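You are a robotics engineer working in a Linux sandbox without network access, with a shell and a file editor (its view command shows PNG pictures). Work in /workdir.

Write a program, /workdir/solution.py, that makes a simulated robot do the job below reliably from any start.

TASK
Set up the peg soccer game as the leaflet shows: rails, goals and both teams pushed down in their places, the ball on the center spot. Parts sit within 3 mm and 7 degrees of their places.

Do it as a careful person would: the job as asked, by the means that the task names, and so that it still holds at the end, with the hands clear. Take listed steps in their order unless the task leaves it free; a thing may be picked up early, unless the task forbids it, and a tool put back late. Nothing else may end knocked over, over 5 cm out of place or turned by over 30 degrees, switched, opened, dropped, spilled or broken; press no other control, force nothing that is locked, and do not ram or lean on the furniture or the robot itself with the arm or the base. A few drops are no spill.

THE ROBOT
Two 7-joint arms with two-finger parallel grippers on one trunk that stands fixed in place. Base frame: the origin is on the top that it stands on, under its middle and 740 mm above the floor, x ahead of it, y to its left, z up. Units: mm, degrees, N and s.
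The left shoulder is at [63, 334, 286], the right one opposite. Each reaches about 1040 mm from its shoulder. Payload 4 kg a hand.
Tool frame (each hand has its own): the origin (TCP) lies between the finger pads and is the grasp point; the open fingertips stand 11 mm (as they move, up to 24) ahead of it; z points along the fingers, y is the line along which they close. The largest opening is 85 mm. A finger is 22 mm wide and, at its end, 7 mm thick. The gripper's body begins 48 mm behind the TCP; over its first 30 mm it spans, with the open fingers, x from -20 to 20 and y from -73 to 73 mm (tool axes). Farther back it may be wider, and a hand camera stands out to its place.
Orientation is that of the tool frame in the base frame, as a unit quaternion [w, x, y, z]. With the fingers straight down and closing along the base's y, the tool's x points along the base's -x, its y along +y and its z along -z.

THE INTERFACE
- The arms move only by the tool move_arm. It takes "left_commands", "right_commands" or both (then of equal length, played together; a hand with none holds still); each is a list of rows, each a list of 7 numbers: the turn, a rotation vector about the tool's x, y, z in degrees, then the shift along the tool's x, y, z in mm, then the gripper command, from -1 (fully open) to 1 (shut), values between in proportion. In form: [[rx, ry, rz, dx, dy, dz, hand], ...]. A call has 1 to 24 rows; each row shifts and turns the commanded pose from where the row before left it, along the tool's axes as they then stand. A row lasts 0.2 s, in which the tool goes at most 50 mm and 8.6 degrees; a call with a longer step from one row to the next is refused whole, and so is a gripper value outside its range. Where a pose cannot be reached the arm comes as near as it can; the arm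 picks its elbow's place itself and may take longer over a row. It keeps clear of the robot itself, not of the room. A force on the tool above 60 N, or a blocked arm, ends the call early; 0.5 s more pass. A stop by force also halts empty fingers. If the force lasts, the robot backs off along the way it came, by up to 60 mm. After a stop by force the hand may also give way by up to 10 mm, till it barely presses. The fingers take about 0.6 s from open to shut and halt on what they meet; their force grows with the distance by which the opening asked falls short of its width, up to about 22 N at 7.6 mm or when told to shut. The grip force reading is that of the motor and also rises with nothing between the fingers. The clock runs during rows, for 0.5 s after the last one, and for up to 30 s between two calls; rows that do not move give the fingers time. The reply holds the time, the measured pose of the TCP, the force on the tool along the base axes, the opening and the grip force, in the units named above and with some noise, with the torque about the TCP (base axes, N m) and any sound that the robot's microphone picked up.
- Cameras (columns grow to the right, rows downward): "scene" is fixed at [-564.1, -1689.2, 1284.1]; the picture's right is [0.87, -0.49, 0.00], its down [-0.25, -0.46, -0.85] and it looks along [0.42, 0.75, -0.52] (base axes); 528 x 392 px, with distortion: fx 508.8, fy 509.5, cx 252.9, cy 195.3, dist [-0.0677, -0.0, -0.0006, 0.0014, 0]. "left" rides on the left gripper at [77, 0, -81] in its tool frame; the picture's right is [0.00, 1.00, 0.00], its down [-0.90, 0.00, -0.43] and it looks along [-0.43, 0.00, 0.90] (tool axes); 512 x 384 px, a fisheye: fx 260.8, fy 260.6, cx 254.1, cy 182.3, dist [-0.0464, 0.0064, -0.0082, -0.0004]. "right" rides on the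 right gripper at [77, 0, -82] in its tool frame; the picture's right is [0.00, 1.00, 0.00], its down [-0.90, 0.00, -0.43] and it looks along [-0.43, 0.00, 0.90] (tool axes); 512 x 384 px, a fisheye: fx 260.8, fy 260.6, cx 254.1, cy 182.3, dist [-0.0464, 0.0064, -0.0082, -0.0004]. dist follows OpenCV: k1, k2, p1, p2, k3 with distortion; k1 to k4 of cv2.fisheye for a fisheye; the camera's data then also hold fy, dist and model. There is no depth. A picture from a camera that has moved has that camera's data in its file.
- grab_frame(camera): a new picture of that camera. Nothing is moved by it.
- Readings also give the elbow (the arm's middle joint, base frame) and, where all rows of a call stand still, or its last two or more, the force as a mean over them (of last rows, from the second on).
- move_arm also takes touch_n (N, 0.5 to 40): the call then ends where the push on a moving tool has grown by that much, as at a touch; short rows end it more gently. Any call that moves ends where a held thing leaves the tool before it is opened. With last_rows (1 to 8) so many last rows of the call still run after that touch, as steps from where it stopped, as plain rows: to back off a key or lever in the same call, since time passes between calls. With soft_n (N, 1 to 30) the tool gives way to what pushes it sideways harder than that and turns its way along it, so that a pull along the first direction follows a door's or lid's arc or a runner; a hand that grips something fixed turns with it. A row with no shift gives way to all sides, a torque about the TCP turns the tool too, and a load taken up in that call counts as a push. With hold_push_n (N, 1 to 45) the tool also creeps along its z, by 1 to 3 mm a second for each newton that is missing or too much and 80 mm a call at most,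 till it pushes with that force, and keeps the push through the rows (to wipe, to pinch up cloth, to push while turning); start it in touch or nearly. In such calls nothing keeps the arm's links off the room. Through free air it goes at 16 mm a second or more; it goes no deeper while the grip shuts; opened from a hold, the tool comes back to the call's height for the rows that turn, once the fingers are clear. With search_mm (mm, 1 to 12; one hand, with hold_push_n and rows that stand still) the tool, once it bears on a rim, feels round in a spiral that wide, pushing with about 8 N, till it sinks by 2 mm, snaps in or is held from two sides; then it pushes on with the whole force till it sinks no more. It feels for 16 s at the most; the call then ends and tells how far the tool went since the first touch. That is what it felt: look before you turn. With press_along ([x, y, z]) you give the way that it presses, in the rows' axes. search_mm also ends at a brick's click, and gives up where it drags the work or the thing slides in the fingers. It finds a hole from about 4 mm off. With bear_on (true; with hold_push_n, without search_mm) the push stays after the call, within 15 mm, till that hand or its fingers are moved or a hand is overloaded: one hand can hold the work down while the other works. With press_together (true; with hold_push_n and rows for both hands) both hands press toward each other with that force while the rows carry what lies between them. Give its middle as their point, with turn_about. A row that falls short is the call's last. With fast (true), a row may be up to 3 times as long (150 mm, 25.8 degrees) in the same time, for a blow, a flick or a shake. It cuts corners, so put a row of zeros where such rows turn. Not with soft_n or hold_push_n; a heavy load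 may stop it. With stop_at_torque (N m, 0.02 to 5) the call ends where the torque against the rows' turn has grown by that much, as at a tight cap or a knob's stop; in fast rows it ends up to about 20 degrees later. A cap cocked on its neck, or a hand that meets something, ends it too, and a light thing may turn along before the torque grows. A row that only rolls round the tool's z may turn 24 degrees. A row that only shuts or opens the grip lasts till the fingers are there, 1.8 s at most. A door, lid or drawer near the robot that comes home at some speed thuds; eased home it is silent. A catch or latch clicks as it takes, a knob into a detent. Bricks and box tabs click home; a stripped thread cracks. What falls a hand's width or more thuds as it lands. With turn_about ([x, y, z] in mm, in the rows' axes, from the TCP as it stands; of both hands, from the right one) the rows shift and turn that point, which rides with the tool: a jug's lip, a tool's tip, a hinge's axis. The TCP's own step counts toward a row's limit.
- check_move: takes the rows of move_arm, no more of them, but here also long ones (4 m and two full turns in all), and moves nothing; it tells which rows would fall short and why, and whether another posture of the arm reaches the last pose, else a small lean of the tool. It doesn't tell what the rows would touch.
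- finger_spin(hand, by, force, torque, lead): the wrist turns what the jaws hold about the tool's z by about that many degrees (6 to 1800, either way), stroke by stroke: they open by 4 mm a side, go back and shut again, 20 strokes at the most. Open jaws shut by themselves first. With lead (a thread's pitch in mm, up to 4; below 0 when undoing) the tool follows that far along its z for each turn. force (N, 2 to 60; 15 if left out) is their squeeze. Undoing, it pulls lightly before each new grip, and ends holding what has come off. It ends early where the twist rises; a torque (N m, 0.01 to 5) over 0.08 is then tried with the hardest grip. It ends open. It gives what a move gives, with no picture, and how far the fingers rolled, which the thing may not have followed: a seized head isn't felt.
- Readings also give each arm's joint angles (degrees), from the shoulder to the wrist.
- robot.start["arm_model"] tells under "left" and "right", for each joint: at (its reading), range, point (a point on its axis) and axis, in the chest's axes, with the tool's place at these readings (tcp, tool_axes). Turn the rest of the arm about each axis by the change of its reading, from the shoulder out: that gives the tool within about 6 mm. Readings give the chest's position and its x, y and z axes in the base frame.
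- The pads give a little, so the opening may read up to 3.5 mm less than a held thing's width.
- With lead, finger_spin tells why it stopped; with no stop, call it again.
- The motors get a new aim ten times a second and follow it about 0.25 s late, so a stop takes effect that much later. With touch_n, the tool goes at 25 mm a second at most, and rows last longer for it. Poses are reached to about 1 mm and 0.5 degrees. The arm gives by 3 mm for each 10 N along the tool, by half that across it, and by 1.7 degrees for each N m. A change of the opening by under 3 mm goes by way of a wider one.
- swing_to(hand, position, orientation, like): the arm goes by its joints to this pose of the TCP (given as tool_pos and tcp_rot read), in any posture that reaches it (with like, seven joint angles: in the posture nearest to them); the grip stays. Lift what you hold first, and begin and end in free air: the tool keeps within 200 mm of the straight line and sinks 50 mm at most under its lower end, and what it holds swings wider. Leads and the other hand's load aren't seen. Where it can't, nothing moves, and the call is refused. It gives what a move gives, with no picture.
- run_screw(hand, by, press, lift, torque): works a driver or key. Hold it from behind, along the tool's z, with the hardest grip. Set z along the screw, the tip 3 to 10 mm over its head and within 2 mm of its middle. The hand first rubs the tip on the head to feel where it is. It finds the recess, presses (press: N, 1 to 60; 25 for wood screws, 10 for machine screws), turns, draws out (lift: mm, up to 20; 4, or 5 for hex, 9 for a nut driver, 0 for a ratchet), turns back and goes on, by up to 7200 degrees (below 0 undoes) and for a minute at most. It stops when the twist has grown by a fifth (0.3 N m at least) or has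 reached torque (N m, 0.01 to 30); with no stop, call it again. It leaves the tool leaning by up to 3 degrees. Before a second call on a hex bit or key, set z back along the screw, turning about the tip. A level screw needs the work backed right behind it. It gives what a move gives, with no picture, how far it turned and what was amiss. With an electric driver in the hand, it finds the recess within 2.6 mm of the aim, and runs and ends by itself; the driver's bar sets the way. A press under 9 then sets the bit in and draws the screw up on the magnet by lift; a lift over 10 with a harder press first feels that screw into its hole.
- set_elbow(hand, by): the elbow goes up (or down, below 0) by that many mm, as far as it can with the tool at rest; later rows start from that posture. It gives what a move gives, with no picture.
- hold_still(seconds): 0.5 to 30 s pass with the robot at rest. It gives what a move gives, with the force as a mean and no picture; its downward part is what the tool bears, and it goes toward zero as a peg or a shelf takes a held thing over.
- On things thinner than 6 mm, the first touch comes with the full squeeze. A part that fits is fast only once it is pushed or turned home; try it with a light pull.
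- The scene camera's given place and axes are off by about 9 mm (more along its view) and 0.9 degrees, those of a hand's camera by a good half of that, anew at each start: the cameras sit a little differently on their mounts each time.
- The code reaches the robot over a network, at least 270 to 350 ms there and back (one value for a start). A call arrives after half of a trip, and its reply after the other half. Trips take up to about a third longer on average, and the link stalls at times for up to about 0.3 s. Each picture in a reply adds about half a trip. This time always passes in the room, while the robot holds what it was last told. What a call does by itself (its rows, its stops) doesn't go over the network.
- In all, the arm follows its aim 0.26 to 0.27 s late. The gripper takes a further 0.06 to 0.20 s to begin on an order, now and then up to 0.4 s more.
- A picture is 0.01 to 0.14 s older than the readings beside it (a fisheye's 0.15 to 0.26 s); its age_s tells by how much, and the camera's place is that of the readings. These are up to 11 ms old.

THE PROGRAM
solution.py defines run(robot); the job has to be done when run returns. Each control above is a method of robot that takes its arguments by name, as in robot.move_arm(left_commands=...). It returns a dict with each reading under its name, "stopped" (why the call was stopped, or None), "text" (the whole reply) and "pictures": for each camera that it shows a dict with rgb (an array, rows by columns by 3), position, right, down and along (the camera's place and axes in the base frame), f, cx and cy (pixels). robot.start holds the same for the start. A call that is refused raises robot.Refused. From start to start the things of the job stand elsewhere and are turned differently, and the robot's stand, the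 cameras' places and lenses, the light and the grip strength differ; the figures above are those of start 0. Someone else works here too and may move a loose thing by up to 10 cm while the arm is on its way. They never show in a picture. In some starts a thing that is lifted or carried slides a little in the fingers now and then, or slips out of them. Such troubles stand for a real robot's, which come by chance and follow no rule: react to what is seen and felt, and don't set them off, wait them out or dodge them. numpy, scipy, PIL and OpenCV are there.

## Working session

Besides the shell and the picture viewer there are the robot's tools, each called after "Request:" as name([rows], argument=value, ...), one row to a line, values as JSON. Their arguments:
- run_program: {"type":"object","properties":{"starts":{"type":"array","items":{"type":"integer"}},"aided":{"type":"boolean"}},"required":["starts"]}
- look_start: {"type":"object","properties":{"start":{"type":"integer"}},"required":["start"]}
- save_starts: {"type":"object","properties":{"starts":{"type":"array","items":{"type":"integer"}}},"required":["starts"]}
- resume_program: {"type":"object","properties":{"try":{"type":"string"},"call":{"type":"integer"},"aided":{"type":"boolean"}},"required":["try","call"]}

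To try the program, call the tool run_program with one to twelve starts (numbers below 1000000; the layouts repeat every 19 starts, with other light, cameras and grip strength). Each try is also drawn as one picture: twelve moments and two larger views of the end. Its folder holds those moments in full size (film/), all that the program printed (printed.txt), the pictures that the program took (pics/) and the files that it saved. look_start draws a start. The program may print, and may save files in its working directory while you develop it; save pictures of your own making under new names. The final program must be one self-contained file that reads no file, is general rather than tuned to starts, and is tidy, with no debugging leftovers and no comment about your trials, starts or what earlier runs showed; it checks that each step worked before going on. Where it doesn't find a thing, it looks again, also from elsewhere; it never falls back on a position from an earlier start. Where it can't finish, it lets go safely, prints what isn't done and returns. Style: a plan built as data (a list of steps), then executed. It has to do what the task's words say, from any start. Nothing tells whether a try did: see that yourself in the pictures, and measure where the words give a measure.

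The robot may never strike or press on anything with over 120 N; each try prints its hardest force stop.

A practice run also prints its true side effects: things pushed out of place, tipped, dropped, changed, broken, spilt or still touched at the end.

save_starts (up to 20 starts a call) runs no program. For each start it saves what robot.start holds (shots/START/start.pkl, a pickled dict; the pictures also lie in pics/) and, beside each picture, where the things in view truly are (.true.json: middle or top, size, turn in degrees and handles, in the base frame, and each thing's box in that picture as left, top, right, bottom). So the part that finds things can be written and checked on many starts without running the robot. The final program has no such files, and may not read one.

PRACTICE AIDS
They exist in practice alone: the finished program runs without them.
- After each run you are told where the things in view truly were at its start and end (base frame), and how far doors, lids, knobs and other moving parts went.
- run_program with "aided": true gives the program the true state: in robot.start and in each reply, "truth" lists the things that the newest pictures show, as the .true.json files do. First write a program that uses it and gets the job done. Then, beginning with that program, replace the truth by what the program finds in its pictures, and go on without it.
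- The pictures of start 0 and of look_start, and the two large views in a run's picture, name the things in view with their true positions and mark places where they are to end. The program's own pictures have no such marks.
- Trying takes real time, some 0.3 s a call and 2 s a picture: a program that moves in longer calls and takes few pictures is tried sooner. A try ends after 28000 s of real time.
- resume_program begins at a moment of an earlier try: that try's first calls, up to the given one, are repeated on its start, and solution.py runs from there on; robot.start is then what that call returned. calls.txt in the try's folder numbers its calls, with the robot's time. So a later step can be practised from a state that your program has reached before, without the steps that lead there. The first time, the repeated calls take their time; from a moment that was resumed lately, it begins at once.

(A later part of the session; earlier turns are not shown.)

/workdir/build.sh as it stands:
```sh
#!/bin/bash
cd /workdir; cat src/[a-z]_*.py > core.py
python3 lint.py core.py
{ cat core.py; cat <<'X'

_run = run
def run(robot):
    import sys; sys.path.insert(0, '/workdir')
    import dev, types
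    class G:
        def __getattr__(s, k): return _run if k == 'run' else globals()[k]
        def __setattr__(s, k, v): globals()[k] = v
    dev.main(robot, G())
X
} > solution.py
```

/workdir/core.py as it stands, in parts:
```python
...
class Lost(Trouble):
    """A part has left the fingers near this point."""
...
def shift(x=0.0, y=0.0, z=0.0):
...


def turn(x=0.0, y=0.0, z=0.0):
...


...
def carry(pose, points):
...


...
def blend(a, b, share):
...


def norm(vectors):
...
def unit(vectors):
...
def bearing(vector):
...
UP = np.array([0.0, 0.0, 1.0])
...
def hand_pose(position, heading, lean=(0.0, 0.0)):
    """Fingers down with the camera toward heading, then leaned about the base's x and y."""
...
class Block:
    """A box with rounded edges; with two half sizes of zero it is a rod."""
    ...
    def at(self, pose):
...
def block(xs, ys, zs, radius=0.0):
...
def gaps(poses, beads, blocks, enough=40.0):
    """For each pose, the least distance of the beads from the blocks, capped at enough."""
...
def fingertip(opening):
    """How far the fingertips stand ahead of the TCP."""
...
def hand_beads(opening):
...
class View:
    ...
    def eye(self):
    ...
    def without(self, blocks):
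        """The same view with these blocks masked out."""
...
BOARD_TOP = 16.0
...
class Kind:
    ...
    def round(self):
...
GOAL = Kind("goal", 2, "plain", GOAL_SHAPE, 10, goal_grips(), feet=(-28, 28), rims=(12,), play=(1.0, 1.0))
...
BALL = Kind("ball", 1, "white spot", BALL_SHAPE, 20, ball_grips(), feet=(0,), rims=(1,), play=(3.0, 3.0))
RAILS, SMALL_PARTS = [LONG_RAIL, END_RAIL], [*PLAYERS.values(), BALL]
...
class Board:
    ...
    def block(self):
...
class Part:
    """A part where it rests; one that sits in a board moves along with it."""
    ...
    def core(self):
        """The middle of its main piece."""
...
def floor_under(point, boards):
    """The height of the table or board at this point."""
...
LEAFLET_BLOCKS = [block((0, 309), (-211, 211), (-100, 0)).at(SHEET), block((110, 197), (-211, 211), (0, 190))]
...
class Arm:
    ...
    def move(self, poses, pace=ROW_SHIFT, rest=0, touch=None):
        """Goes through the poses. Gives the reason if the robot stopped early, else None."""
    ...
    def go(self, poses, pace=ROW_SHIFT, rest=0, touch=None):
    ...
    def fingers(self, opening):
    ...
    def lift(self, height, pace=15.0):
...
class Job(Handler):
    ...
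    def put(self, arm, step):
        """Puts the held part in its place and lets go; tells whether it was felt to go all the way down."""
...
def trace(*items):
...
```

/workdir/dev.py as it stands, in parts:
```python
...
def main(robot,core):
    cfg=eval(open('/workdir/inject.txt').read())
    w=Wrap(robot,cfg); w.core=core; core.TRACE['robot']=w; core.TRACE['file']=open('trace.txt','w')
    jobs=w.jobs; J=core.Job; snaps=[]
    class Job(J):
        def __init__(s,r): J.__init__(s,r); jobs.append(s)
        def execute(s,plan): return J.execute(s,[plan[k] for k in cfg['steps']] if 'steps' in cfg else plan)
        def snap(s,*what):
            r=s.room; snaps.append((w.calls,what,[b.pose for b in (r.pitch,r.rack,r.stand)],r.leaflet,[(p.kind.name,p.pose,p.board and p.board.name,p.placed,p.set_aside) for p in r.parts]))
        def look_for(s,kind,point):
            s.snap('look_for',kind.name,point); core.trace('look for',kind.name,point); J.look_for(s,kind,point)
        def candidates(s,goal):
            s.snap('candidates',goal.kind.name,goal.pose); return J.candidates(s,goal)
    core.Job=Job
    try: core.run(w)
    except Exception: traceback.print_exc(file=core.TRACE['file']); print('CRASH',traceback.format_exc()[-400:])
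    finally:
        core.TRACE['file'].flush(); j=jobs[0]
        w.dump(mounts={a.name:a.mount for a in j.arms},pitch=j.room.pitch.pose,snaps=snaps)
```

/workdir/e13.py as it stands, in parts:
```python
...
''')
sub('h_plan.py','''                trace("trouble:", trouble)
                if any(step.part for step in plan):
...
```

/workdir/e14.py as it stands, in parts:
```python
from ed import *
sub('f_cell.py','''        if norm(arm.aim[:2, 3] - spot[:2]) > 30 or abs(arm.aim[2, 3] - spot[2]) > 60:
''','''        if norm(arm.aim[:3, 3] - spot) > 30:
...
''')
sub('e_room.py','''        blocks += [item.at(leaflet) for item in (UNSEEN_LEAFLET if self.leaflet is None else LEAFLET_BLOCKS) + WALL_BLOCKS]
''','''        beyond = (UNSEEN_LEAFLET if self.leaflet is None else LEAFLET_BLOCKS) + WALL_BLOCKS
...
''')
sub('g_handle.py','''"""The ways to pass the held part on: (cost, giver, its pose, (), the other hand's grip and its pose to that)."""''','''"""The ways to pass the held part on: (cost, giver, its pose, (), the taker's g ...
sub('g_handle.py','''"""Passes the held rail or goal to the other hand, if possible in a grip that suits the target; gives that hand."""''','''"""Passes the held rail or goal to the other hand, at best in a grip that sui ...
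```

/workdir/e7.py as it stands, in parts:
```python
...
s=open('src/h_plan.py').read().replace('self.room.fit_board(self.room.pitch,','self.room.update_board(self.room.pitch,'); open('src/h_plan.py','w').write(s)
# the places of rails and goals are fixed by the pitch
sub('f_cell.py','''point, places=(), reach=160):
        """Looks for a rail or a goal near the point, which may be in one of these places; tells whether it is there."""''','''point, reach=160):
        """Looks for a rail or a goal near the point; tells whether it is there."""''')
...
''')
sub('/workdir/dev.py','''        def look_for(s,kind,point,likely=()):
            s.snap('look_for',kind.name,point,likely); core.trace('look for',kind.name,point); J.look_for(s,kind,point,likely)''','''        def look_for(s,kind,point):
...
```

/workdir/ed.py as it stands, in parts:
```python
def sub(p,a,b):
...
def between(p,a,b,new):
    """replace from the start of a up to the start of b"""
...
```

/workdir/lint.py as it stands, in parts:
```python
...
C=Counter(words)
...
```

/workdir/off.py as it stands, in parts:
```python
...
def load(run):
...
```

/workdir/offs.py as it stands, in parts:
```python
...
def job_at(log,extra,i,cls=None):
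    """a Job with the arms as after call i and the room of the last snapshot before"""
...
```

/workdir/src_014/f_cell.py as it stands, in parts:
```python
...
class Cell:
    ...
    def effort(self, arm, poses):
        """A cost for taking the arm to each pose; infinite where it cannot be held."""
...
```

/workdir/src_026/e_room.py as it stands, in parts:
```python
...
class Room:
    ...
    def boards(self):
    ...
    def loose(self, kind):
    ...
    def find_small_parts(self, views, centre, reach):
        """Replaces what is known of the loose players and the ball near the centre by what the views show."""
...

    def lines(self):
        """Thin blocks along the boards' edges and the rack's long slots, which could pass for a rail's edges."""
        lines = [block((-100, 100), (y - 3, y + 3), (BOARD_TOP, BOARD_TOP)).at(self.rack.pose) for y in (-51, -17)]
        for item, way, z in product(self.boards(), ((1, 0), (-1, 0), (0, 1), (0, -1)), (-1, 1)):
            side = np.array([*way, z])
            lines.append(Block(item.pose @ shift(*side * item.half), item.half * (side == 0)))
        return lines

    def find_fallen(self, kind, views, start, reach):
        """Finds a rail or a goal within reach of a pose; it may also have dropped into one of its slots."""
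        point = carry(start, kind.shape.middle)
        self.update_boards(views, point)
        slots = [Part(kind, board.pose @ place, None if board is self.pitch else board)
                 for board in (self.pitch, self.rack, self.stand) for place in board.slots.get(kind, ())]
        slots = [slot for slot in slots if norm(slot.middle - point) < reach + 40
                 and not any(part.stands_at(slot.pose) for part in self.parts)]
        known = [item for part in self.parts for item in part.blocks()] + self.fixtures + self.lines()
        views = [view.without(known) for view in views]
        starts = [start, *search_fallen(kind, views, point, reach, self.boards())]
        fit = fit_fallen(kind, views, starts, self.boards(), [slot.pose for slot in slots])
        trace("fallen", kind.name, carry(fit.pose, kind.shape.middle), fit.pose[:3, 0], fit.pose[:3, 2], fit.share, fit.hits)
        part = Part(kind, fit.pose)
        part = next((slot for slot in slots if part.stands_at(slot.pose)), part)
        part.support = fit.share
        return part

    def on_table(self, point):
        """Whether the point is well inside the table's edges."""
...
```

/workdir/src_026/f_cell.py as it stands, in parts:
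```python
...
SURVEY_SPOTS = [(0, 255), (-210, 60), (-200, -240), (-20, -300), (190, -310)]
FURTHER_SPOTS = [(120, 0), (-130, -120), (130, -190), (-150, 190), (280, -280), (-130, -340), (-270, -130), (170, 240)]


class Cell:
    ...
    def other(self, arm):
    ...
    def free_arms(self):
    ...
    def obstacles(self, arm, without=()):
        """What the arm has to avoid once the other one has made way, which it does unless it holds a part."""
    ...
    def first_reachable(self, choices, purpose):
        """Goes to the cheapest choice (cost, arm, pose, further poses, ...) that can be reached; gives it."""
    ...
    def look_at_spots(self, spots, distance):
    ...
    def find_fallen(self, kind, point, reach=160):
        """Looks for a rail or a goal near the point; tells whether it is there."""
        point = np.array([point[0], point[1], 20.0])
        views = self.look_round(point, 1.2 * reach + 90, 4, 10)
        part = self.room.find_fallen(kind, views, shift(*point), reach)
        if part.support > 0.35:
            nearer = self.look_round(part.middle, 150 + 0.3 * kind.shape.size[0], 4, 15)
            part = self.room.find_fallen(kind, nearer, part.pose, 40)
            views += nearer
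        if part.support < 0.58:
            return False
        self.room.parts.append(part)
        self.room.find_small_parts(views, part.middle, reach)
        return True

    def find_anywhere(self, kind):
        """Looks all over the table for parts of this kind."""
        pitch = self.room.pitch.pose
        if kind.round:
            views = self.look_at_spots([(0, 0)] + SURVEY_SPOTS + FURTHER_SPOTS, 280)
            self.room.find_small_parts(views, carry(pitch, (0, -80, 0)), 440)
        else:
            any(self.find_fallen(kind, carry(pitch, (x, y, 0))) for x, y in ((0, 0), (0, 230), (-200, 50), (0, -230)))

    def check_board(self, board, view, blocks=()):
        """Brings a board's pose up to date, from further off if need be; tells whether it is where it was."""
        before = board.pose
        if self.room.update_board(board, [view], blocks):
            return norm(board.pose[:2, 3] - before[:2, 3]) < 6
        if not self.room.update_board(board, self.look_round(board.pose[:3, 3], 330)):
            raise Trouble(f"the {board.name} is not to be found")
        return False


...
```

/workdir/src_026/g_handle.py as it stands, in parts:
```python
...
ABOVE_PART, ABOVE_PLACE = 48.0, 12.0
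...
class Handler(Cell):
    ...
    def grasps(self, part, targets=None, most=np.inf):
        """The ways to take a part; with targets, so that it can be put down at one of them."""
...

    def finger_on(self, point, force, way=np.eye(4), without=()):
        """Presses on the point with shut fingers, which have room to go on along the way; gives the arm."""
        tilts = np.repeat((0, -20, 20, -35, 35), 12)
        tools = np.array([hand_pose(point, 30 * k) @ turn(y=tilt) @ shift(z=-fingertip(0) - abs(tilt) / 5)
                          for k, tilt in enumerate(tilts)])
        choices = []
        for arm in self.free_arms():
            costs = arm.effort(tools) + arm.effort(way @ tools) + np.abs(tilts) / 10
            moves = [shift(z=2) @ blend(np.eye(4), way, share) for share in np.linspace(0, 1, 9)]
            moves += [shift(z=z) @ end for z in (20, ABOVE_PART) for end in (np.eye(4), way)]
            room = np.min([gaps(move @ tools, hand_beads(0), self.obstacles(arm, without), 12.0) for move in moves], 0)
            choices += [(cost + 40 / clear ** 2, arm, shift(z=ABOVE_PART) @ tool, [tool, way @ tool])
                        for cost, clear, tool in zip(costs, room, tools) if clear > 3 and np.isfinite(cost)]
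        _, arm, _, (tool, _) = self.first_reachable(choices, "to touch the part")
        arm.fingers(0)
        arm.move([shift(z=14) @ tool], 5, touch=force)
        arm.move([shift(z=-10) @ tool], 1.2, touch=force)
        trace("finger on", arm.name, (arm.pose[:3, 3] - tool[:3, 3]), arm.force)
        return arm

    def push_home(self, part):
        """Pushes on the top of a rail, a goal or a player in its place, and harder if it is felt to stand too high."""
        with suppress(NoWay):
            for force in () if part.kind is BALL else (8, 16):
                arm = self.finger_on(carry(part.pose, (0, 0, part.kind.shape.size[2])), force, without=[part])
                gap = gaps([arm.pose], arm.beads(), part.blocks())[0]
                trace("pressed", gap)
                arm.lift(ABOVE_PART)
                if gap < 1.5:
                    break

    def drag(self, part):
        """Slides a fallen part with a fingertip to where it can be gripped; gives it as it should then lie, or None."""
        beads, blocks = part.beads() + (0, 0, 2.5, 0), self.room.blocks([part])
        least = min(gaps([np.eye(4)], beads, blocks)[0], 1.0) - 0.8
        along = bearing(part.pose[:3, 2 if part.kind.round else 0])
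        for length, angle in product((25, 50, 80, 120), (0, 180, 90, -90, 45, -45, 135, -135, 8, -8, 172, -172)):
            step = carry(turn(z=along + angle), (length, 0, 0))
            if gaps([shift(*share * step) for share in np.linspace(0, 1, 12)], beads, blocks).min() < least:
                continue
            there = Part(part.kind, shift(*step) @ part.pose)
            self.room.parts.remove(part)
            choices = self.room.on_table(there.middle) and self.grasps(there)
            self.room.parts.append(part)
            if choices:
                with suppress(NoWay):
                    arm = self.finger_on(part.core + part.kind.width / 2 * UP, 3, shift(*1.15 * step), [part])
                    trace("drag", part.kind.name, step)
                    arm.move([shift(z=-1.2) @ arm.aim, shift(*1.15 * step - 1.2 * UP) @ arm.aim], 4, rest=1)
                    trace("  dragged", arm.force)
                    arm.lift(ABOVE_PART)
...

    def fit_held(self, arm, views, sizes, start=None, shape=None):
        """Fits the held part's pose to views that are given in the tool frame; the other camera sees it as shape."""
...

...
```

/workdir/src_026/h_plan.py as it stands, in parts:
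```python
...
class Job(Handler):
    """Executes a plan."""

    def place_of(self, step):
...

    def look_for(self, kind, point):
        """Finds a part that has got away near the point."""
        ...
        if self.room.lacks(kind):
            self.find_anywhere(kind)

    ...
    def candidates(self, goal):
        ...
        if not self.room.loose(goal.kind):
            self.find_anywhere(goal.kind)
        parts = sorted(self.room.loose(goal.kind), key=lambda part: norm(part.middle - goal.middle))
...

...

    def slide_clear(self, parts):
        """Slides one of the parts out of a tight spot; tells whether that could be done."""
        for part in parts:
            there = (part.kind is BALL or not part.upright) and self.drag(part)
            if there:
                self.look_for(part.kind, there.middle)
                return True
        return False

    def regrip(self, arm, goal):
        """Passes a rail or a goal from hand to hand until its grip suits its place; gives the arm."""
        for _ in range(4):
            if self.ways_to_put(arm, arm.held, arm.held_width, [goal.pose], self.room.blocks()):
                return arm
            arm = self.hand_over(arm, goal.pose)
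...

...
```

```bash
cd /workdir && cat > /tmp/e.py <<'EOF'
import sys; sys.path.insert(0,'/workdir')
from ed import *
between('g_handle.py','    def finger_on(self','    def push_home(self','''    def finger_on(self, points, force, step=(0, 0, 0), without=()):
        """Presses on one of the points with shut fingers, which have room to go on by the step; gives the arm."""
        way, heading = shift(*step), bearing(np.array(step))
        options = list(product(range(len(points)), (0, -20, 20, -35, 35), range(0, 360, 30)))
        tools = np.array([hand_pose(points[k], heading + yaw) @ turn(y=tilt) @ shift(z=-fingertip(0) - abs(tilt) / 5)
                          for k, tilt, yaw in options])
        liking = np.array([k / 2 + abs(tilt) / 10 + 2 * (any(step) and yaw % 90 > 0) for k, tilt, yaw in options])
        moves = [shift(z=2) @ blend(np.eye(4), way, share) for share in np.linspace(0, 1, 9)]
        moves += [shift(z=z) @ end for z in (20, ABOVE_PART) for end in (np.eye(4), way)]
        choices = []
        for arm in self.free_arms():
            costs, blocks = liking + arm.effort(tools) + arm.effort(way @ tools), self.obstacles(arm, without)
            room = np.min([gaps(move @ tools, hand_beads(0), blocks, 12.0) for move in moves], 0)
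            choices += [(cost + 40 / clear ** 2, arm, shift(z=ABOVE_PART) @ tool, [tool, way @ tool])
                        for cost, clear, tool in zip(costs, room, tools) if clear > 3 and np.isfinite(cost)]
        _, arm, _, (tool, _) = self.first_reachable(choices, "to touch the part")
        arm.fingers(0)
        if not arm.move([shift(z=14) @ tool], 5, touch=force):
            arm.move([shift(z=-10) @ tool], 1.2, touch=force)
        trace("finger on", arm.name, (arm.pose[:3, 3] - tool[:3, 3]), arm.force)
        return arm

''')
sub('g_handle.py','self.finger_on(carry(part.pose, (0, 0, part.kind.shape.size[2])), force, without=[part])','self.finger_on(carry(part.pose, [(0, 0, part.kind.shape.size[2])]), force, without=[part])')
between('g_handle.py','    def drag(self','    def fit_held(self','''    def free_slides(self, part):
        """Yields the steps along the table that would take a part to where it can be gripped, shortest first."""
        beads, blocks = part.beads() + (0, 0, 2.5, 0), self.room.blocks([part])
        least = min(gaps([np.eye(4)], beads, blocks)[0], 1.0) - 0.8
        along, edge = bearing(part.pose[:3, 2 if part.kind.round else 0]), bearing(self.room.pitch.pose[:3, 0])
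        angles = [*(edge + np.arange(0, 360, 90)), *(along + np.array([*range(0, 360, 45), 8, -8, 172, -172]))]
        for length, angle in product((25, 50, 80, 120, 160), angles):
            step = carry(turn(z=angle), (length, 0, 0))
            if gaps([shift(*share * step) for share in np.linspace(0, 1, 12)], beads, blocks).min() < least:
                continue
            there = Part(part.kind, shift(*step) @ part.pose)
            self.room.parts.remove(part)
            choices = self.room.on_table(there.middle) and self.grasps(there)
            self.room.parts.append(part)
            if choices:
                yield step

    def sweep(self, arm, rise, step):
        """Takes the fingertips up by rise and along by step, unless that needs much force; then lifts them clear."""
        level = shift(z=rise) @ arm.aim
        arm.go([level], 2, rest=1)
        arm.move([shift(*step) @ level], 4, rest=1, touch=8)
        trace("  swept", step, (arm.pose - level)[:3, 3], arm.force)
        arm.lift(ABOVE_PART)

    def push(self, part, step):
        """Pushes a part along from behind, with the fingertips just over what it lies on."""
        forward, points = unit(step), carry(part.pose, part.kind.shape.points)
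        behind = part.core - (((part.core - points) @ forward).max() + 16) * forward
        behind[2] = floor_under(part.core, self.room.boards()) + 2
        spots = [behind + aside * np.cross(UP, forward) for aside in (0, -4, 4, -8, 8)]
        self.sweep(self.finger_on(spots, 3, step + 12 * forward, [part]), 2.5, step + 12 * forward)

    def drag(self, part, step):
        """Draws a part along with the fingertips on its top."""
        top = part.core + part.kind.width / 2 * UP
        self.sweep(self.finger_on([top], 3, 1.15 * step, [part]), -1.2, 1.15 * step)

''')
between('h_plan.py','    def slide_clear(self','    def regrip(self','''    def slide_clear(self, parts):
        """Slides one of the parts out of a tight spot; tells whether that could be tried."""
        for slide, part in product(self.slides, parts):
            for step in self.free_slides(part) if part.kind is BALL or not part.upright else ():
                with suppress(NoWay):
                    trace("slide", slide.__name__, part.kind.name, step)
                    slide(part, step)
                    self.look_for(part.kind, part.middle + step / 2)
                    if any(norm(other.middle - part.middle) < norm(step) / 3 for other in self.room.loose(part.kind)):
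                        self.slides.reverse()
                    return True
        return False

''')
sub('h_plan.py','''    """Executes a plan."""
''','''    """Executes a plan; slides lists the ways to shift a part that cannot be gripped, the more promising one first."""

    def __init__(self, robot):
        super().__init__(robot)
        self.slides = [self.push, self.drag]
''')
# search coverage
between('f_cell.py','    def find_anywhere(self','    def check_board(self','''    def find_anywhere(self, kind, point):
        """Looks all over the table for parts of this kind, beginning near the point."""
        pitch = self.room.pitch.pose
        if kind.round:
            views = self.look_at_spots([(0, 0)] + SURVEY_SPOTS + FURTHER_SPOTS, 280)
            self.room.find_small_parts(views, carry(pitch, (0, -80, 0)), 440)
            return
        for spot in sorted(carry(pitch, SEARCH_SPOTS), key=lambda spot: norm(spot - point)):
            with suppress(NoWay):
                if self.find_fallen(kind, spot):
                    return

''')
sub('f_cell.py','''(170, 240)]
''','''(170, 240)]
SEARCH_SPOTS = [(x, y, 0) for x in (-190, 60) for y in (-230, 0, 230)]
''')
sub('h_plan.py','''            self.find_anywhere(kind)''','''            self.find_anywhere(kind, point)''')
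sub('h_plan.py','''self.find_anywhere(goal.kind)''','''self.find_anywhere(goal.kind, goal.middle)''')
sub('e_room.py','''        known = [item for part in self.parts for item in part.blocks()] + self.fixtures + self.lines()
        views = [view.without(known) for view in views]
''','''        known = self.lookalikes(kind)
        views = [view.without(known) for view in views]
''')
between('e_room.py','    def lines(self):','    def find_fallen(self','''    def lookalikes(self, kind):
        """Blocks round what could pass for a rail or a goal: like things, the boards' edges and the rack's slots."""
        blocks = self.fixtures + [item for part in self.parts for item in part.blocks()
                                  if kind in RAILS or part.kind in (GOAL, BALL)]
        blocks += [LEAFLET_BLOCKS[0].at(self.leaflet)] * (kind is GOAL)
        blocks += [block((-100, 100), (y - 3, y + 3), (BOARD_TOP, BOARD_TOP)).at(self.rack.pose) for y in (-51, -17)]
        for item, way, z in product(self.boards(), ((1, 0), (-1, 0), (0, 1), (0, -1)), (-1, 1)):
            side = np.array([*way, z])
            blocks.append(Block(item.pose @ shift(*side * item.half), item.half * (side == 0)))
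        return blocks

''')
EOF
python3 /tmp/e.py && ./build.sh; cat t_fallen.py | head -50; ls runs | tr '\n' ' ' | cut -c1-1500
```

```text
attr? other T 632
import time,sys
from off import *
views,extra,log=load('runs/014_start6')
vs=[v for v in views if v.index>163]
room=Room([np.array([63,334.]),np.array([63,-334.])]); room.pitch.pose=extra['pitch']; room.leaflet=room.pitch.pose@shift(164.5)
room.rack.pose=flat(386,270.7,4.7)
room.parts=[Part(LONG_RAIL,room.pitch.pose@flat(x,0,90,7)) for x in (85,-85)]+[Part(END_RAIL,room.rack.pose@RACK_PLACES[1][1])]
for sel in (vs[:4],vs[4:]):
    sel=[v.without([b for p in room.parts for b in p.blocks()]) for v in sel]
    t=time.time(); starts=search_fallen(END_RAIL,sel,np.array([380,130,0.]),160,room.boards()); print(time.time()-t)
    for p in starts[:5]: print(carry(p,END_RAIL.shape.middle),p[:3,0],p[:3,2])
    t=time.time(); fit=fit_fallen(END_RAIL,sel,starts,room.boards()); print(time.time()-t,fit.share,fit.hits,carry(fit.pose,END_RAIL.shape.middle),fit.pose[:3,0],fit.pose[:3,2])
002_start2 003_start0 004_start0 005_start0 006_start0 007_start0 008_start0 009_start0 010_start1 010_start2 010_start4 010_start5 010_start6 010_start7 010_start8 010_start9 011_start0 012_start0 012_start10 012_start13 012_start3 013_start0 013_start10 013_start13 013_start3 014_start1 014_start12 014_start14 014_start16 014_start18 014_start2 014_start4 014_start5 014_start6 014_start7 014_start8 014_start9 015_start0 015_start10 015_start12 015_start3 015_start5 015_start9 016_start1 016_start11 016_start13 016_start16 016_start18 016_start2 016_start6 016_start9 017_start1 018_start13 019_start13 020_start13 021_start19 021_start20 021_start22 021_start24 021_start26 021_start28 021_start29 021_start30 021_start32 021_start33 021_start35 021_start37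 023_start102 023_start104 023_start106 023_start108 023_start110 023_start112 023_start115 023_start24 024_start115 024_start24 025_start209 025_start211 025_start213 025_start215 025_start217 025_start218 025_start220 025_start221 025_start224 025_start225 025_start226 025_start227 026_start218 026_start313 027_start1 027_start11 027_start14 027_start18 027_start3 027_start5 027_start7 027_start9 
```

```bash
cd /workdir && cat > t26.py <<'EOF'
from offs import *
import sys,time
def tryit(run,snapcall,a,b,pt,reach=160,kind=GOAL):
    views,extra,log=load('runs/'+run); j=job_at(log,extra,snapcall)
    j.room.parts=[p for p in j.room.parts if p.kind is not kind or p.board]
    vs=[v for v in views if a<=v.index<=b]; t=time.time()
    p=j.room.find_fallen(kind,vs,shift(*pt),reach); print(run,len(vs),'->',p.middle,p.pose[:3,0],p.pose[:3,2],round(p.support,2),round(time.time()-t))
    return j,p,vs
if __name__=='__main__':
    import core; core.trace=lambda *a:None
    j,p,vs=tryit('027_start7',244,245,260,(309,-233,20))
    j.room.parts.append(p); print(sorted((round(c[0],1),c[1].name,c[4].width) for c in j.grasps(p))[:5])
    tryit('027_start7',244,343,358,(365,-235,20))
    tryit('027_start14',228,229,249,(175,-235,20))
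    tryit('027_start14',228,250,261,(365,-5,20))
EOF
python3 t26.py
```

```text
027_start7 4 -> [ 346.89 -165.49   30.01] [-1.   -0.01 -0.  ] [-0.01  0.61  0.79] 0.89 19
[(np.float64(14.2), 'right', 64), (np.float64(14.2), 'right', 64), (np.float64(14.4), 'right', 64), (np.float64(14.5), 'right', 64), (np.float64(14.7), 'right', 64)]
027_start7 4 -> [ 346.58 -165.71   29.98] [-1.   -0.01  0.  ] [-0.01  0.62  0.78] 0.92 17
027_start14 4 -> [ 119.03 -205.4    31.85] [ 0.95 -0.31 -0.  ] [-0.  0. -1.] 0.33 25
027_start14 4 -> [467.82 -54.99  46.68] [-0.02 -0.95  0.3 ] [-0.07  0.3   0.95] 0.34 20
```

```bash
cd /workdir && cat > /tmp/e.py <<'EOF'
import sys; sys.path.insert(0,'/workdir')
from ed import *
sub('f_cell.py','if part.support > 0.35:','if part.support > 0.3:')
sub('/workdir/dev.py','''    core.Job=Job
''','''        def put(s,arm,step):
            spots=cfg.get('stage')
            if spots and step.kind.round and step.tries==1:
                x,y,z,yaw=spots[int(w.rng.integers(len(spots)))]; C=core; p=C.carry(s.room.pitch.pose,(x+w.rng.uniform(-60,60)*(yaw==0),y+w.rng.uniform(-60,60)*(yaw!=0),z))
                sg=w.rng.choice([-1,1])
                P=np.array([C.hand_pose(p,yaw+h+w.rng.uniform(-12,12))@C.turn(y=t*sg) for h in (0,180) for t in (25,15)])
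                try:
                    s.first_reachable([(c+k%2,arm,q,()) for k,(c,q) in enumerate(zip(arm.effort(P),P)) if c<np.inf and C.gaps([q],C.hand_beads(30),s.room.blocks())[0]>2],'stage')
                    C.trace('INJECT staged',step.kind.name,p); arm.held=None; arm.fingers(30); arm.lift(50); raise C.Lost(step.kind,p)
                except C.NoWay: pass
            return J.put(s,arm,step)
    core.Job=Job; core.MOST_TRIES=cfg.get('tries',4)
''')
EOF
python3 /tmp/e.py && ./build.sh; echo "dict(stage=[(0,-173,72,0)],steps=[0,1,2,3,5,6,7,14],seed=1)" > inject.txt
```

```text
attr? other T 632
```

Request:
run_program(starts=[3,11,18,9])

```text
start 3: the program ran to its end; ended at 1350 s after 600 calls; force stops 0; side effects: none; picture: runs/028_start3/film.png
truly, at the start (base frame, mm): long rail middle [370.0, 271.0, 27.0], turned 7.0 degrees; end rail middle [379.0, 203.0, 20.0], turned 7.0 degrees; white goal middle [290.0, -259.0, 40.0], turned -90.0 degrees; red peg player middle [491.0, -138.0, 27.0], turned -88.0 degrees; red peg player middle [544.0, -247.0, 27.0], turned 153.0 degrees; red peg player middle [436.0, -365.0, 27.0], turned -75.0 degrees; red peg player middle [387.0, -362.0, 27.0], turned -147.0 degrees; long rail middle [366.0, 304.0, 27.0], turned 7.0 degrees; end rail middle [375.0, 237.0, 20.0], turned 7.0 degrees; white goal middle [290.0, -211.0, 40.0], turned -90.0 degrees; blue peg player middle [159.0, -180.0, 27.0], turned 79.0 degrees; blue peg player middle [175.0, -257.0, 27.0], turned -94.0 degrees; blue peg player middle [351.0, -305.0, 27.0], turned -57.0 degrees; blue peg player middle [158.0, -300.0, 27.0], turned -144.0 degrees; white wooden ball middle [325.0, -347.0, 10.0], turned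 -141.0 degrees; peg soccer leaflet middle [629.0, -5.0, 133.0], turned -90.0 degrees
truly, at the end (base frame, mm): long rail middle [450.0, -4.0, 29.0], turned 90.0 degrees; end rail middle [365.0, 130.0, 34.0], turned 0.0 degrees; white goal middle [291.0, -259.0, 40.0], turned -90.0 degrees; red peg player middle [183.0, 47.0, 9.0], turned -55.0 degrees; red peg player middle [365.0, 80.0, 34.0], turned -159.0 degrees; red peg player middle [436.0, -365.0, 27.0], turned -75.0 degrees; red peg player middle [317.0, 15.0, 34.0], turned -179.0 degrees; long rail middle [280.0, -6.0, 29.0], turned -90.0 degrees; end rail middle [365.0, -140.0, 34.0], turned 0.0 degrees; white goal middle [366.0, -120.0, 42.0], turned -90.0 degrees; blue peg player middle [159.0, -180.0, 27.0], turned 79.0 degrees; blue peg player middle [175.0, -257.0, 27.0], turned -94.0 degrees; blue peg player middle [351.0, -305.0, 27.0], turned -57.0 degrees; blue peg player middle [158.0, -300.0, 27.0], turned -144.0 degrees; white wooden ball middle [365.0, -5.0, 27.0], turned 29.0 degrees; marble run base middle [365.0, 645.0, 123.0], turned -90.0 degrees
red player at (0, 85): the red player slipped out of the fingers
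red player at (0, 85): the red player slipped out of the fingers
red player at (-48, 20): the red player slipped out of the fingers
ball on the center spot: the ball slipped out of the fingers
The game is set up.

start 11: the program ran to its end; ended at 1171 s after 511 calls; force stops 0; side effects: none; picture: runs/028_start11/film.png
truly, at the start (base frame, mm): long rail middle [390.0, 245.0, 27.0], turned 1.0 degrees; end rail middle [391.0, 177.0, 20.0], turned 1.0 degrees; white goal middle [290.0, -309.0, 40.0], turned -90.0 degrees; red peg player middle [494.0, -126.0, 27.0], turned 79.0 degrees; red peg player middle [403.0, -390.0, 27.0], turned 21.0 degrees; red peg player middle [506.0, -173.0, 27.0], turned 96.0 degrees; red peg player middle [567.0, -335.0, 27.0], turned 122.0 degrees; long rail middle [390.0, 279.0, 27.0], turned 1.0 degrees; end rail middle [391.0, 211.0, 20.0], turned 1.0 degrees; white goal middle [290.0, -261.0, 40.0], turned -90.0 degrees; blue peg player middle [561.0, -396.0, 27.0], turned 82.0 degrees; blue peg player middle [502.0, 22.0, 27.0], turned -41.0 degrees; blue peg player middle [205.0, -40.0, 27.0], turned -60.0 degrees; blue peg player middle [134.0, -285.0, 27.0], turned -97.0 degrees; white wooden ball middle [343.0, -372.0, 10.0], turned 116.0 degrees; peg soccer leaflet middle [629.0, -55.0, 133.0], turned -90.0 degrees
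truly, at the end (base frame, mm): long rail middle [450.0, -54.0, 29.0], turned 90.0 degrees; end rail middle [365.0, 80.0, 34.0], turned 0.0 degrees; white goal middle [290.0, -309.0, 40.0], turned -90.0 degrees; red peg player middle [326.0, -226.0, 9.0], turned -93.0 degrees; red peg player middle [317.0, -35.0, 34.0], turned 95.0 degrees; red peg player middle [365.0, 30.0, 34.0], turned 121.0 degrees; red peg player middle [567.0, -335.0, 27.0], turned 122.0 degrees; long rail middle [280.0, -54.0, 29.0], turned -90.0 degrees; end rail middle [364.0, -189.0, 34.0], turned 0.0 degrees; white goal middle [365.0, -170.0, 42.0], turned -90.0 degrees; blue peg player middle [561.0, -396.0, 27.0], turned 82.0 degrees; blue peg player middle [502.0, 22.0, 27.0], turned -41.0 degrees; blue peg player middle [205.0, -40.0, 27.0], turned -60.0 degrees; blue peg player middle [134.0, -285.0, 27.0], turned -97.0 degrees; white wooden ball middle [365.0, -55.0, 27.0], turned -148.0 degrees; marble run base middle [365.0, 595.0, 123.0], turned -90.0 degrees
red player at (0, 85): the red player slipped out of the fingers
red player at (-48, 20): the red player slipped out of the fingers
ball on the center spot: the ball slipped out of the fingers
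The game is set up.

start 18: the program ran to its end; ended at 1746 s after 658 calls; force stops 0; side effects: none; picture: runs/028_start18/film.png
truly, at the start (base frame, mm): long rail middle [273.0, 261.0, 27.0], turned -5.0 degrees; end rail middle [267.0, 193.0, 20.0], turned -5.0 degrees; white goal middle [240.0, -259.0, 40.0], turned -90.0 degrees; red peg player middle [463.0, -328.0, 27.0], turned -54.0 degrees; red peg player middle [447.0, 66.0, 27.0], turned -19.0 degrees; red peg player middle [288.0, -371.0, 27.0], turned 47.0 degrees; red peg player middle [56.0, -205.0, 27.0], turned -144.0 degrees; long rail middle [276.0, 295.0, 27.0], turned -5.0 degrees; end rail middle [270.0, 227.0, 20.0], turned -5.0 degrees; white goal middle [240.0, -211.0, 40.0], turned -90.0 degrees; blue peg player middle [411.0, -345.0, 27.0], turned -2.0 degrees; blue peg player middle [112.0, -199.0, 27.0], turned 67.0 degrees; blue peg player middle [107.0, -239.0, 27.0], turned 117.0 degrees; white wooden ball middle [113.0, -151.0, 10.0], turned 50.0 degrees; peg soccer leaflet middle [579.0, -5.0, 133.0], turned -90.0 degrees; soccer pitch middle [315.0, -5.0, 9.0], turned -90.0 degrees
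truly, at the end (base frame, mm): long rail middle [400.0, -6.0, 29.0], turned 90.0 degrees; end rail middle [315.0, 129.0, 34.0], turned 0.0 degrees; white goal middle [240.0, -259.0, 40.0], turned -90.0 degrees; red peg player middle [463.0, -328.0, 27.0], turned -54.0 degrees; red peg player middle [283.0, -170.0, 9.0], turned -86.0 degrees; red peg player middle [342.0, -178.0, 18.0], turned -61.0 degrees; red peg player middle [315.0, 79.0, 34.0], turned -96.0 degrees; long rail middle [230.0, -5.0, 29.0], turned -90.0 degrees; end rail middle [315.0, -140.0, 34.0], turned 0.0 degrees; white goal middle [315.0, -121.0, 42.0], turned -90.0 degrees; blue peg player middle [411.0, -345.0, 27.0], turned -2.0 degrees; blue peg player middle [112.0, -199.0, 27.0], turned 67.0 degrees; blue peg player middle [107.0, -239.0, 27.0], turned 117.0 degrees; blue peg player middle [89.0, -24.0, 27.0], turned -25.0 degrees; white wooden ball middle [113.0, -151.0, 10.0], turned 50.0 degrees; marble run base middle [315.0, 645.0, 123.0], turned -90.0 degrees
red player at (0, 85): the red player slipped out of the fingers
red player at (-48, 20): the red player slipped out of the fingers
red player at (-48, 20): the red player is not between the fingers
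red player at (-48, 20): the fingers did not get down to the red player
red player at (-48, 20): the red player is not between the fingers
Stopped: the red player at (-48, 20) cannot be set.
Not done: goal at the red end, red player at (-48, 20), red player at (48, 60), red player at (0, -40), blue player at (0, -85), blue player at (-48, -60), blue player at (48, -20), blue player at (0, 40), ball on the center spot

start 9: the program ran to its end; ended at 1422 s after 606 calls; force stops 0; side effects: none; picture: runs/028_start9/film.png
truly, at the start (base frame, mm): long rail middle [284.0, -58.0, 27.0], turned 1.0 degrees; end rail middle [285.0, -126.0, 20.0], turned 1.0 degrees; white goal middle [240.0, -609.0, 40.0], turned -90.0 degrees; red peg player middle [281.0, -692.0, 27.0], turned 50.0 degrees; red peg player middle [241.0, -667.0, 27.0], turned -2.0 degrees; red peg player middle [167.0, -461.0, 27.0], turned 77.0 degrees; red peg player middle [449.0, -334.0, 27.0], turned -114.0 degrees; long rail middle [283.0, -24.0, 27.0], turned 1.0 degrees; end rail middle [284.0, -92.0, 20.0], turned 1.0 degrees; white goal middle [240.0, -561.0, 40.0], turned -90.0 degrees; blue peg player middle [549.0, -632.0, 27.0], turned 113.0 degrees; blue peg player middle [98.0, -574.0, 27.0], turned -167.0 degrees; blue peg player middle [56.0, -613.0, 27.0], turned -132.0 degrees; blue peg player middle [140.0, -523.0, 27.0], turned -72.0 degrees; white wooden ball middle [168.0, -405.0, 10.0], turned -165.0 degrees; long spacer middle [420.0, 39.0, 40.0], turned -90.0 degrees
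truly, at the end (base frame, mm): long rail middle [400.0, -354.0, 29.0], turned 90.0 degrees; end rail middle [315.0, -219.0, 34.0], turned 0.0 degrees; white goal middle [240.0, -610.0, 40.0], turned -90.0 degrees; red peg player middle [267.0, -334.0, 34.0], turned 159.0 degrees; red peg player middle [134.0, -692.0, 9.0], turned -135.0 degrees; red peg player middle [131.0, -213.0, 9.0], turned -139.0 degrees; red peg player middle [315.0, -270.0, 34.0], turned -143.0 degrees; long rail middle [230.0, -354.0, 29.0], turned -90.0 degrees; end rail middle [315.0, -489.0, 34.0], turned 0.0 degrees; white goal middle [315.0, -469.0, 42.0], turned -90.0 degrees; blue peg player middle [549.0, -632.0, 27.0], turned 113.0 degrees; blue peg player middle [98.0, -574.0, 27.0], turned -167.0 degrees; blue peg player middle [56.0, -613.0, 27.0], turned -132.0 degrees; blue peg player middle [140.0, -523.0, 27.0], turned -72.0 degrees; white wooden ball middle [315.0, -354.0, 27.0], turned -143.0 degrees; marble chute middle [315.0, 583.0, 34.0], turned -180.0 degrees
red player at (0, 85): the red player slipped out of the fingers
red player at (-48, 20): the red player slipped out of the fingers
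ball on the center spot: the fingers did not get down to the ball
The game is set up.
```

```bash
cd /workdir; for s in 3 11 9; do echo "== $s"; grep "INJECT\|STOP\|trouble\|slide\|swept\|finger on\|pick red\|pick ball\|look for" runs/028_start$s/trace.txt | grep -v "force on the tool changed" | sed 's/ t[0-9]* c[0-9]*\]/]/; s/  */ /g' | cut -c1-125 | head -34; done
```

```text
== 3
[139] finger on left [-0.37 0.27 -0.6 ] [-0.3 0.7 0.4]
[193] finger on right [ 0.19 0.11 -0.7 ] [ 0.6 -0.3 1.1]
[264] pick red player left [ 491.68 -137.77 40.27] (13.82 [-0. -0.]) 0.00 18
[276] INJECT staged red player [ 344.77 -178.21 72. ]
[278] look for red player [ 344.77 -178.21 72. ]
[292] trouble: the red player slipped out of the fingers
[314] pick red player right [ 375.79 -171.07 22.74] (91.70 [6. 0.18]) 10.20 54
[326] look for red player [293.23 -68.24 125. ]
[336] trouble: the red player slipped out of the fingers
[364] pick red player right [ 543.8 -246.27 45.27] (90.20 [ 0. -0.]) 0.50 18
[387] pick red player right [ 388.46 -361.66 40.27] (50.56 [-0. -0.]) 0.00 18
[399] look for red player [ 377.01 -280.53 125. ]
[452] trouble: the red player slipped out of the fingers
[475] pick red player right [ 416.12 -247.06 42.11] (49.67 [-39.64 33.65]) 4.17 18
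[498] pick ball right [ 328.27 -345.32 29.8 ] (24.02 [-4.07 9.11]) 1.00 20
[510] INJECT staged ball [ 327.33 -178.18 72. ]
[512] look for ball [ 327.33 -178.18 72. ]
[523] trouble: the ball slipped out of the fingers
[561] pick ball left [ 321.88 -177.05 28. ] (-90.01 [ 0.04 -0.01]) 0.00 20
== 11
[236] pick red player left [ 494.06 -125.98 40.27] (-28.90 [-0. 0.]) 0.00 18
[248] INJECT staged red player [ 357.34 -227.59 72. ]
[250] look for red player [ 357.34 -227.59 72. ]
[263] trouble: the red player slipped out of the fingers
[285] pick red player right [ 506. -172.47 40.27] (-37.18 [-0. 0.]) 0.00 18
[308] pick red player right [ 402.91 -389.4 40.27] (-69.54 [-0. 0.]) 0.00 18
[320] INJECT staged red player [ 418.75 -228.23 72. ]
[322] look for red player [ 418.75 -228.23 72. ]
[332] trouble: the red player slipped out of the fingers
[360] pick red player left [ 461.64 -218.27 23.99] (-89.57 [-6. -0.04]) 10.20 54
[384] pick red player right [ 193.57 -140.2 28.91] (-0.05 [ 0.03 32. ]) 5.83 18
[408] pick ball right [ 342.82 -371.46 28.05] (108.01 [-0.01 0.05]) 0.00 20
[420] INJECT staged ball [ 378.69 -227.6 72. ]
[422] look for ball [ 378.69 -227.6 72. ]
[432] trouble: the ball slipped out of the fingers
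[452] slide push ball [25. -0. 0.]
[452] slide push ball [24.97 1.16 0. ]
[452] slide push ball [50. -0. 0.]
[452] slide push ball [49.95 2.31 0. ]
[452] slide push ball [80. -0. 0.]
[452] slide push ball [79.91 3.7 0. ]
[452] slide push ball [120. -0.01 0. ]
[452] slide push ball [119.87 5.54 0. ]
[452] slide drag ball [25. -0. 0.]
[458] finger on right [-0.95 2.13 -0.76] [-0.7 0.4 0.9]
[460] swept [28.75 -0. 0. ] [27.79 1.38 0.88] [0.9 0.3 2.8]
[461] look for ball [ 383.85 -226.33 9.96]
[474] pick ball right [ 385.53 -226.31 28.41] (-90.02 [ 0.06 -0. ]) 1.00 20
== 9
[254] pick red player right [ 171.22 -463.23 42.52] (-29.33 [14.69 26.16]) 2.50 18
[266] INJECT staged red player [ 343.7 -528.06 72. ]
[268] look for red player [ 343.7 -528.06 72. ]
[278] trouble: the red player slipped out of the fingers
[299] pick red player right [ 448.46 -332.54 41.81] (75.12 [-9.66 2.57]) 0.83 18
[322] pick red player right [ 243.98 -669.76 42.57] (-42.09 [13.4 14.84]) 1.67 18
[334] INJECT staged red player [ 358.67 -527.83 72. ]
[336] look for red player [ 358.67 -527.83 72. ]
[346] trouble: the red player slipped out of the fingers
[375] pick red player right [ 375.89 -527.13 24.51] (-88.57 [29.99 0.75]) 10.20 54
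[412] slide push red player [24.87 2.52 0. ]
[418] finger on right [ 0.09 -0.12 -2.6 ] [ 0.1 -0.7 0.1]
[420] swept [36.81 3.73 0. ] [37.65 3.55 0.32] [0.4 0. 0.2]
[421] look for red player [ 312.17 -519.08 9. ]
[431] slide push red player [80. 0.31 0. ]
[437] finger on right [ 0.92 -0.69 -2.6 ] [ 0.2 -0.2 -0.5]
[439] swept [92. 0.36 0. ] [91.65 0.78 -0.22] [-0.3 0.3 0.4]
[440] look for red player [ 373.27 -514.4 9. ]
[453] pick red player right [ 420.51 -514.69 23.36] (-79.11 [5.89 1.13]) 9.00 54
[474] pick red player right [ 280.5 -695.52 42.57] (-123.14 [ 16.75 -10.93]) 1.67 18
[509] pick ball left [ 169.25 -397.95 30.72] (-108.04 [-19. 6.21]) 2.00 20
[514] look for ball [ 168.39 -404.6 10.23]
[529] trouble: the fingers did not get down to the ball
[570] pick ball left [ 172.9 -399.4 30.78] (47.94 [-14.88 13.37]) 2.00 20
```

```bash
cd /workdir && grep "INJECT\|STOP\|trouble\|slide\|swept\|finger on\|pick red\|pick ball\|look for\|refit\|found red\|closed" runs/028_start18/trace.txt | sed 's/ t[0-9]* c[0-9]*\]/]/; s/  */ /g' | awk '{n=substr($1,2)+0} n>330' | cut -c1-125 | head -70
```

```text
[334] slide push red player [-160. 0.26 0. ]
[334] slide drag red player [-160. 0.26 0. ]
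[341] finger on left [ 0.73 -0.29 -2.28] [ 1.2 -0.6 -0.5]
[344] swept [-184. 0.3 0. ] [-185.28 -0.9 -1.39] [ 0. 0.4 -0.1]
[345] look for red player [ 219.83 -169.34 9. ]
[355] found red player [ 343.6 -175.04 16.95] 37.96 0.69
[355] found red player [ 286.51 -169.76 9. ] 90.00 0.78
[355] slide drag red player [-24.91 -2.14 0. ]
[361] finger on left [ 0.96 -0.88 -1. ] [ 0.3 -0.2 0.4]
[363] swept [-28.64 -2.46 0. ] [-29.07 -2.61 0.03] [-0.5 0.5 -0.8]
[364] look for red player [ 274.05 -170.83 9. ]
[373] found red player [ 343.72 -175.02 17.86] 38.02 0.65
[373] found red player [ 286.78 -169.67 9. ] 90.00 0.71
[373] found red player [ 462.84 -327.59 27.15] 0.00 0.85
[373] slide push red player [-24.89 -2.3 0. ]
[373] slide push red player [-24.33 -5.75 0. ]
[373] slide push red player [-24.97 1.18 0. ]
[373] slide push red player [-49.79 -4.61 0. ]
[373] slide push red player [-49.94 2.37 0. ]
[373] slide push red player [-79.66 -7.37 0. ]
[373] slide push red player [-79.91 3.78 0. ]
[373] slide push red player [-160. 0.26 0. ]
[373] slide drag red player [-24.89 -2.3 0. ]
[379] finger on left [-0.51 0.12 -1. ] [0.6 0.1 0.6]
[381] swept [-28.63 -2.65 0. ] [-28.59 -1.92 -0.83] [-0.3 -0.5 0.2]
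[382] look for red player [ 274.33 -170.82 9. ]
[396] found red player [ 343.61 -179.06 9. ] 90.00 0.59
[396] found red player [ 286.36 -169.91 9. ] 90.00 0.63
[396] found red player [ 462.75 -327.48 27.15] 0.00 0.88
[396] slide drag red player [-24.88 -2.47 0. ]
[405] finger on left [ 0.2 -0.45 -0.9 ] [ 0. -1.2 0.8]
[407] swept [-28.61 -2.84 0. ] [-28.12 -3.2 0.14] [-0.2 -0.1 0.5]
[408] look for red player [ 273.92 -171.15 9. ]
[422] found red player [ 345.28 -174.79 9. ] 90.00 0.55
[422] found red player [ 286.57 -169.86 9. ] 90.00 0.66
[422] found red player [ 462.61 -327.35 27.15] 0.00 0.85
[422] slide push red player [-24.86 -2.66 0. ]
[422] slide push red player [-24.25 -6.1 0. ]
[422] slide push red player [-79.54 -8.52 0. ]
[422] slide push red player [-79.96 2.63 0. ]
[422] slide push red player [-160. 0.26 0. ]
[422] slide drag red player [-24.86 -2.66 0. ]
[431] finger on left [ 0.8 -0.42 -1.1 ] [0.7 0.7 0.3]
[433] swept [-28.59 -3.06 0. ] [-28.87 -2.54 -0.84] [ 0.5 0.8 -1.1]
[434] look for red player [ 274.14 -171.19 9. ]
[444] found red player [ 343.55 -175.37 18.8 ] 35.25 0.67
[444] found red player [ 286.88 -169.87 9. ] 90.00 0.71
[444] found red player [ 462.96 -327.6 27.15] 0.00 0.85
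[444] slide drag red player [-24.91 -2.13 0. ]
[450] finger on left [ 0.28 -0.07 -0.9 ] [-0.5 -0.2 0.3]
[452] swept [-28.65 -2.45 0. ] [-29.45 -1.64 -1.6 ] [0.9 0.4 0. ]
[453] look for red player [ 274.43 -170.94 9. ]
[462] found red player [ 343.76 -174.79 18.09] 38.29 0.68
[462] found red player [ 286.72 -169.8 9. ] 90.00 0.70
[462] found red player [ 462.76 -327.45 27.15] 0.00 0.85
[466] pick red player left [ 339.6 -179.46 37.24] (-108.75 [-9.28 -4.69]) 4.25 18
[468] refit red player [ 350.5 -158.74 -3.21] [-1.09 1.16 0. ] 0.47 21
[471] refit red player [ 350.1 -158.13 -3.21] [-0.4 0.61 0. ] 0.21 10
[472] look for red player [ 343.64 -174.1 18.09]
[485] found red player [ 343.83 -175.12 15.98] 37.07 0.54
[485] found red player [ 286.63 -169.83 9. ] 90.00 0.70
[485] found red player [ 462.9 -327.44 27.15] 0.00 0.87
[485] trouble: the red player is not between the fingers
[510] slide push red player [-24.88 -2.48 0. ]
[510] slide push red player [-24.29 -5.92 0. ]
[510] slide push red player [-49.96 2.01 0. ]
[510] slide push red player [-79.6 -7.95 0. ]
[510] slide push red player [-79.94 3.21 0. ]
[510] slide push red player [-160. 0.16 0. ]
[510] slide drag red player [-24.88 -2.48 0. ]
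```

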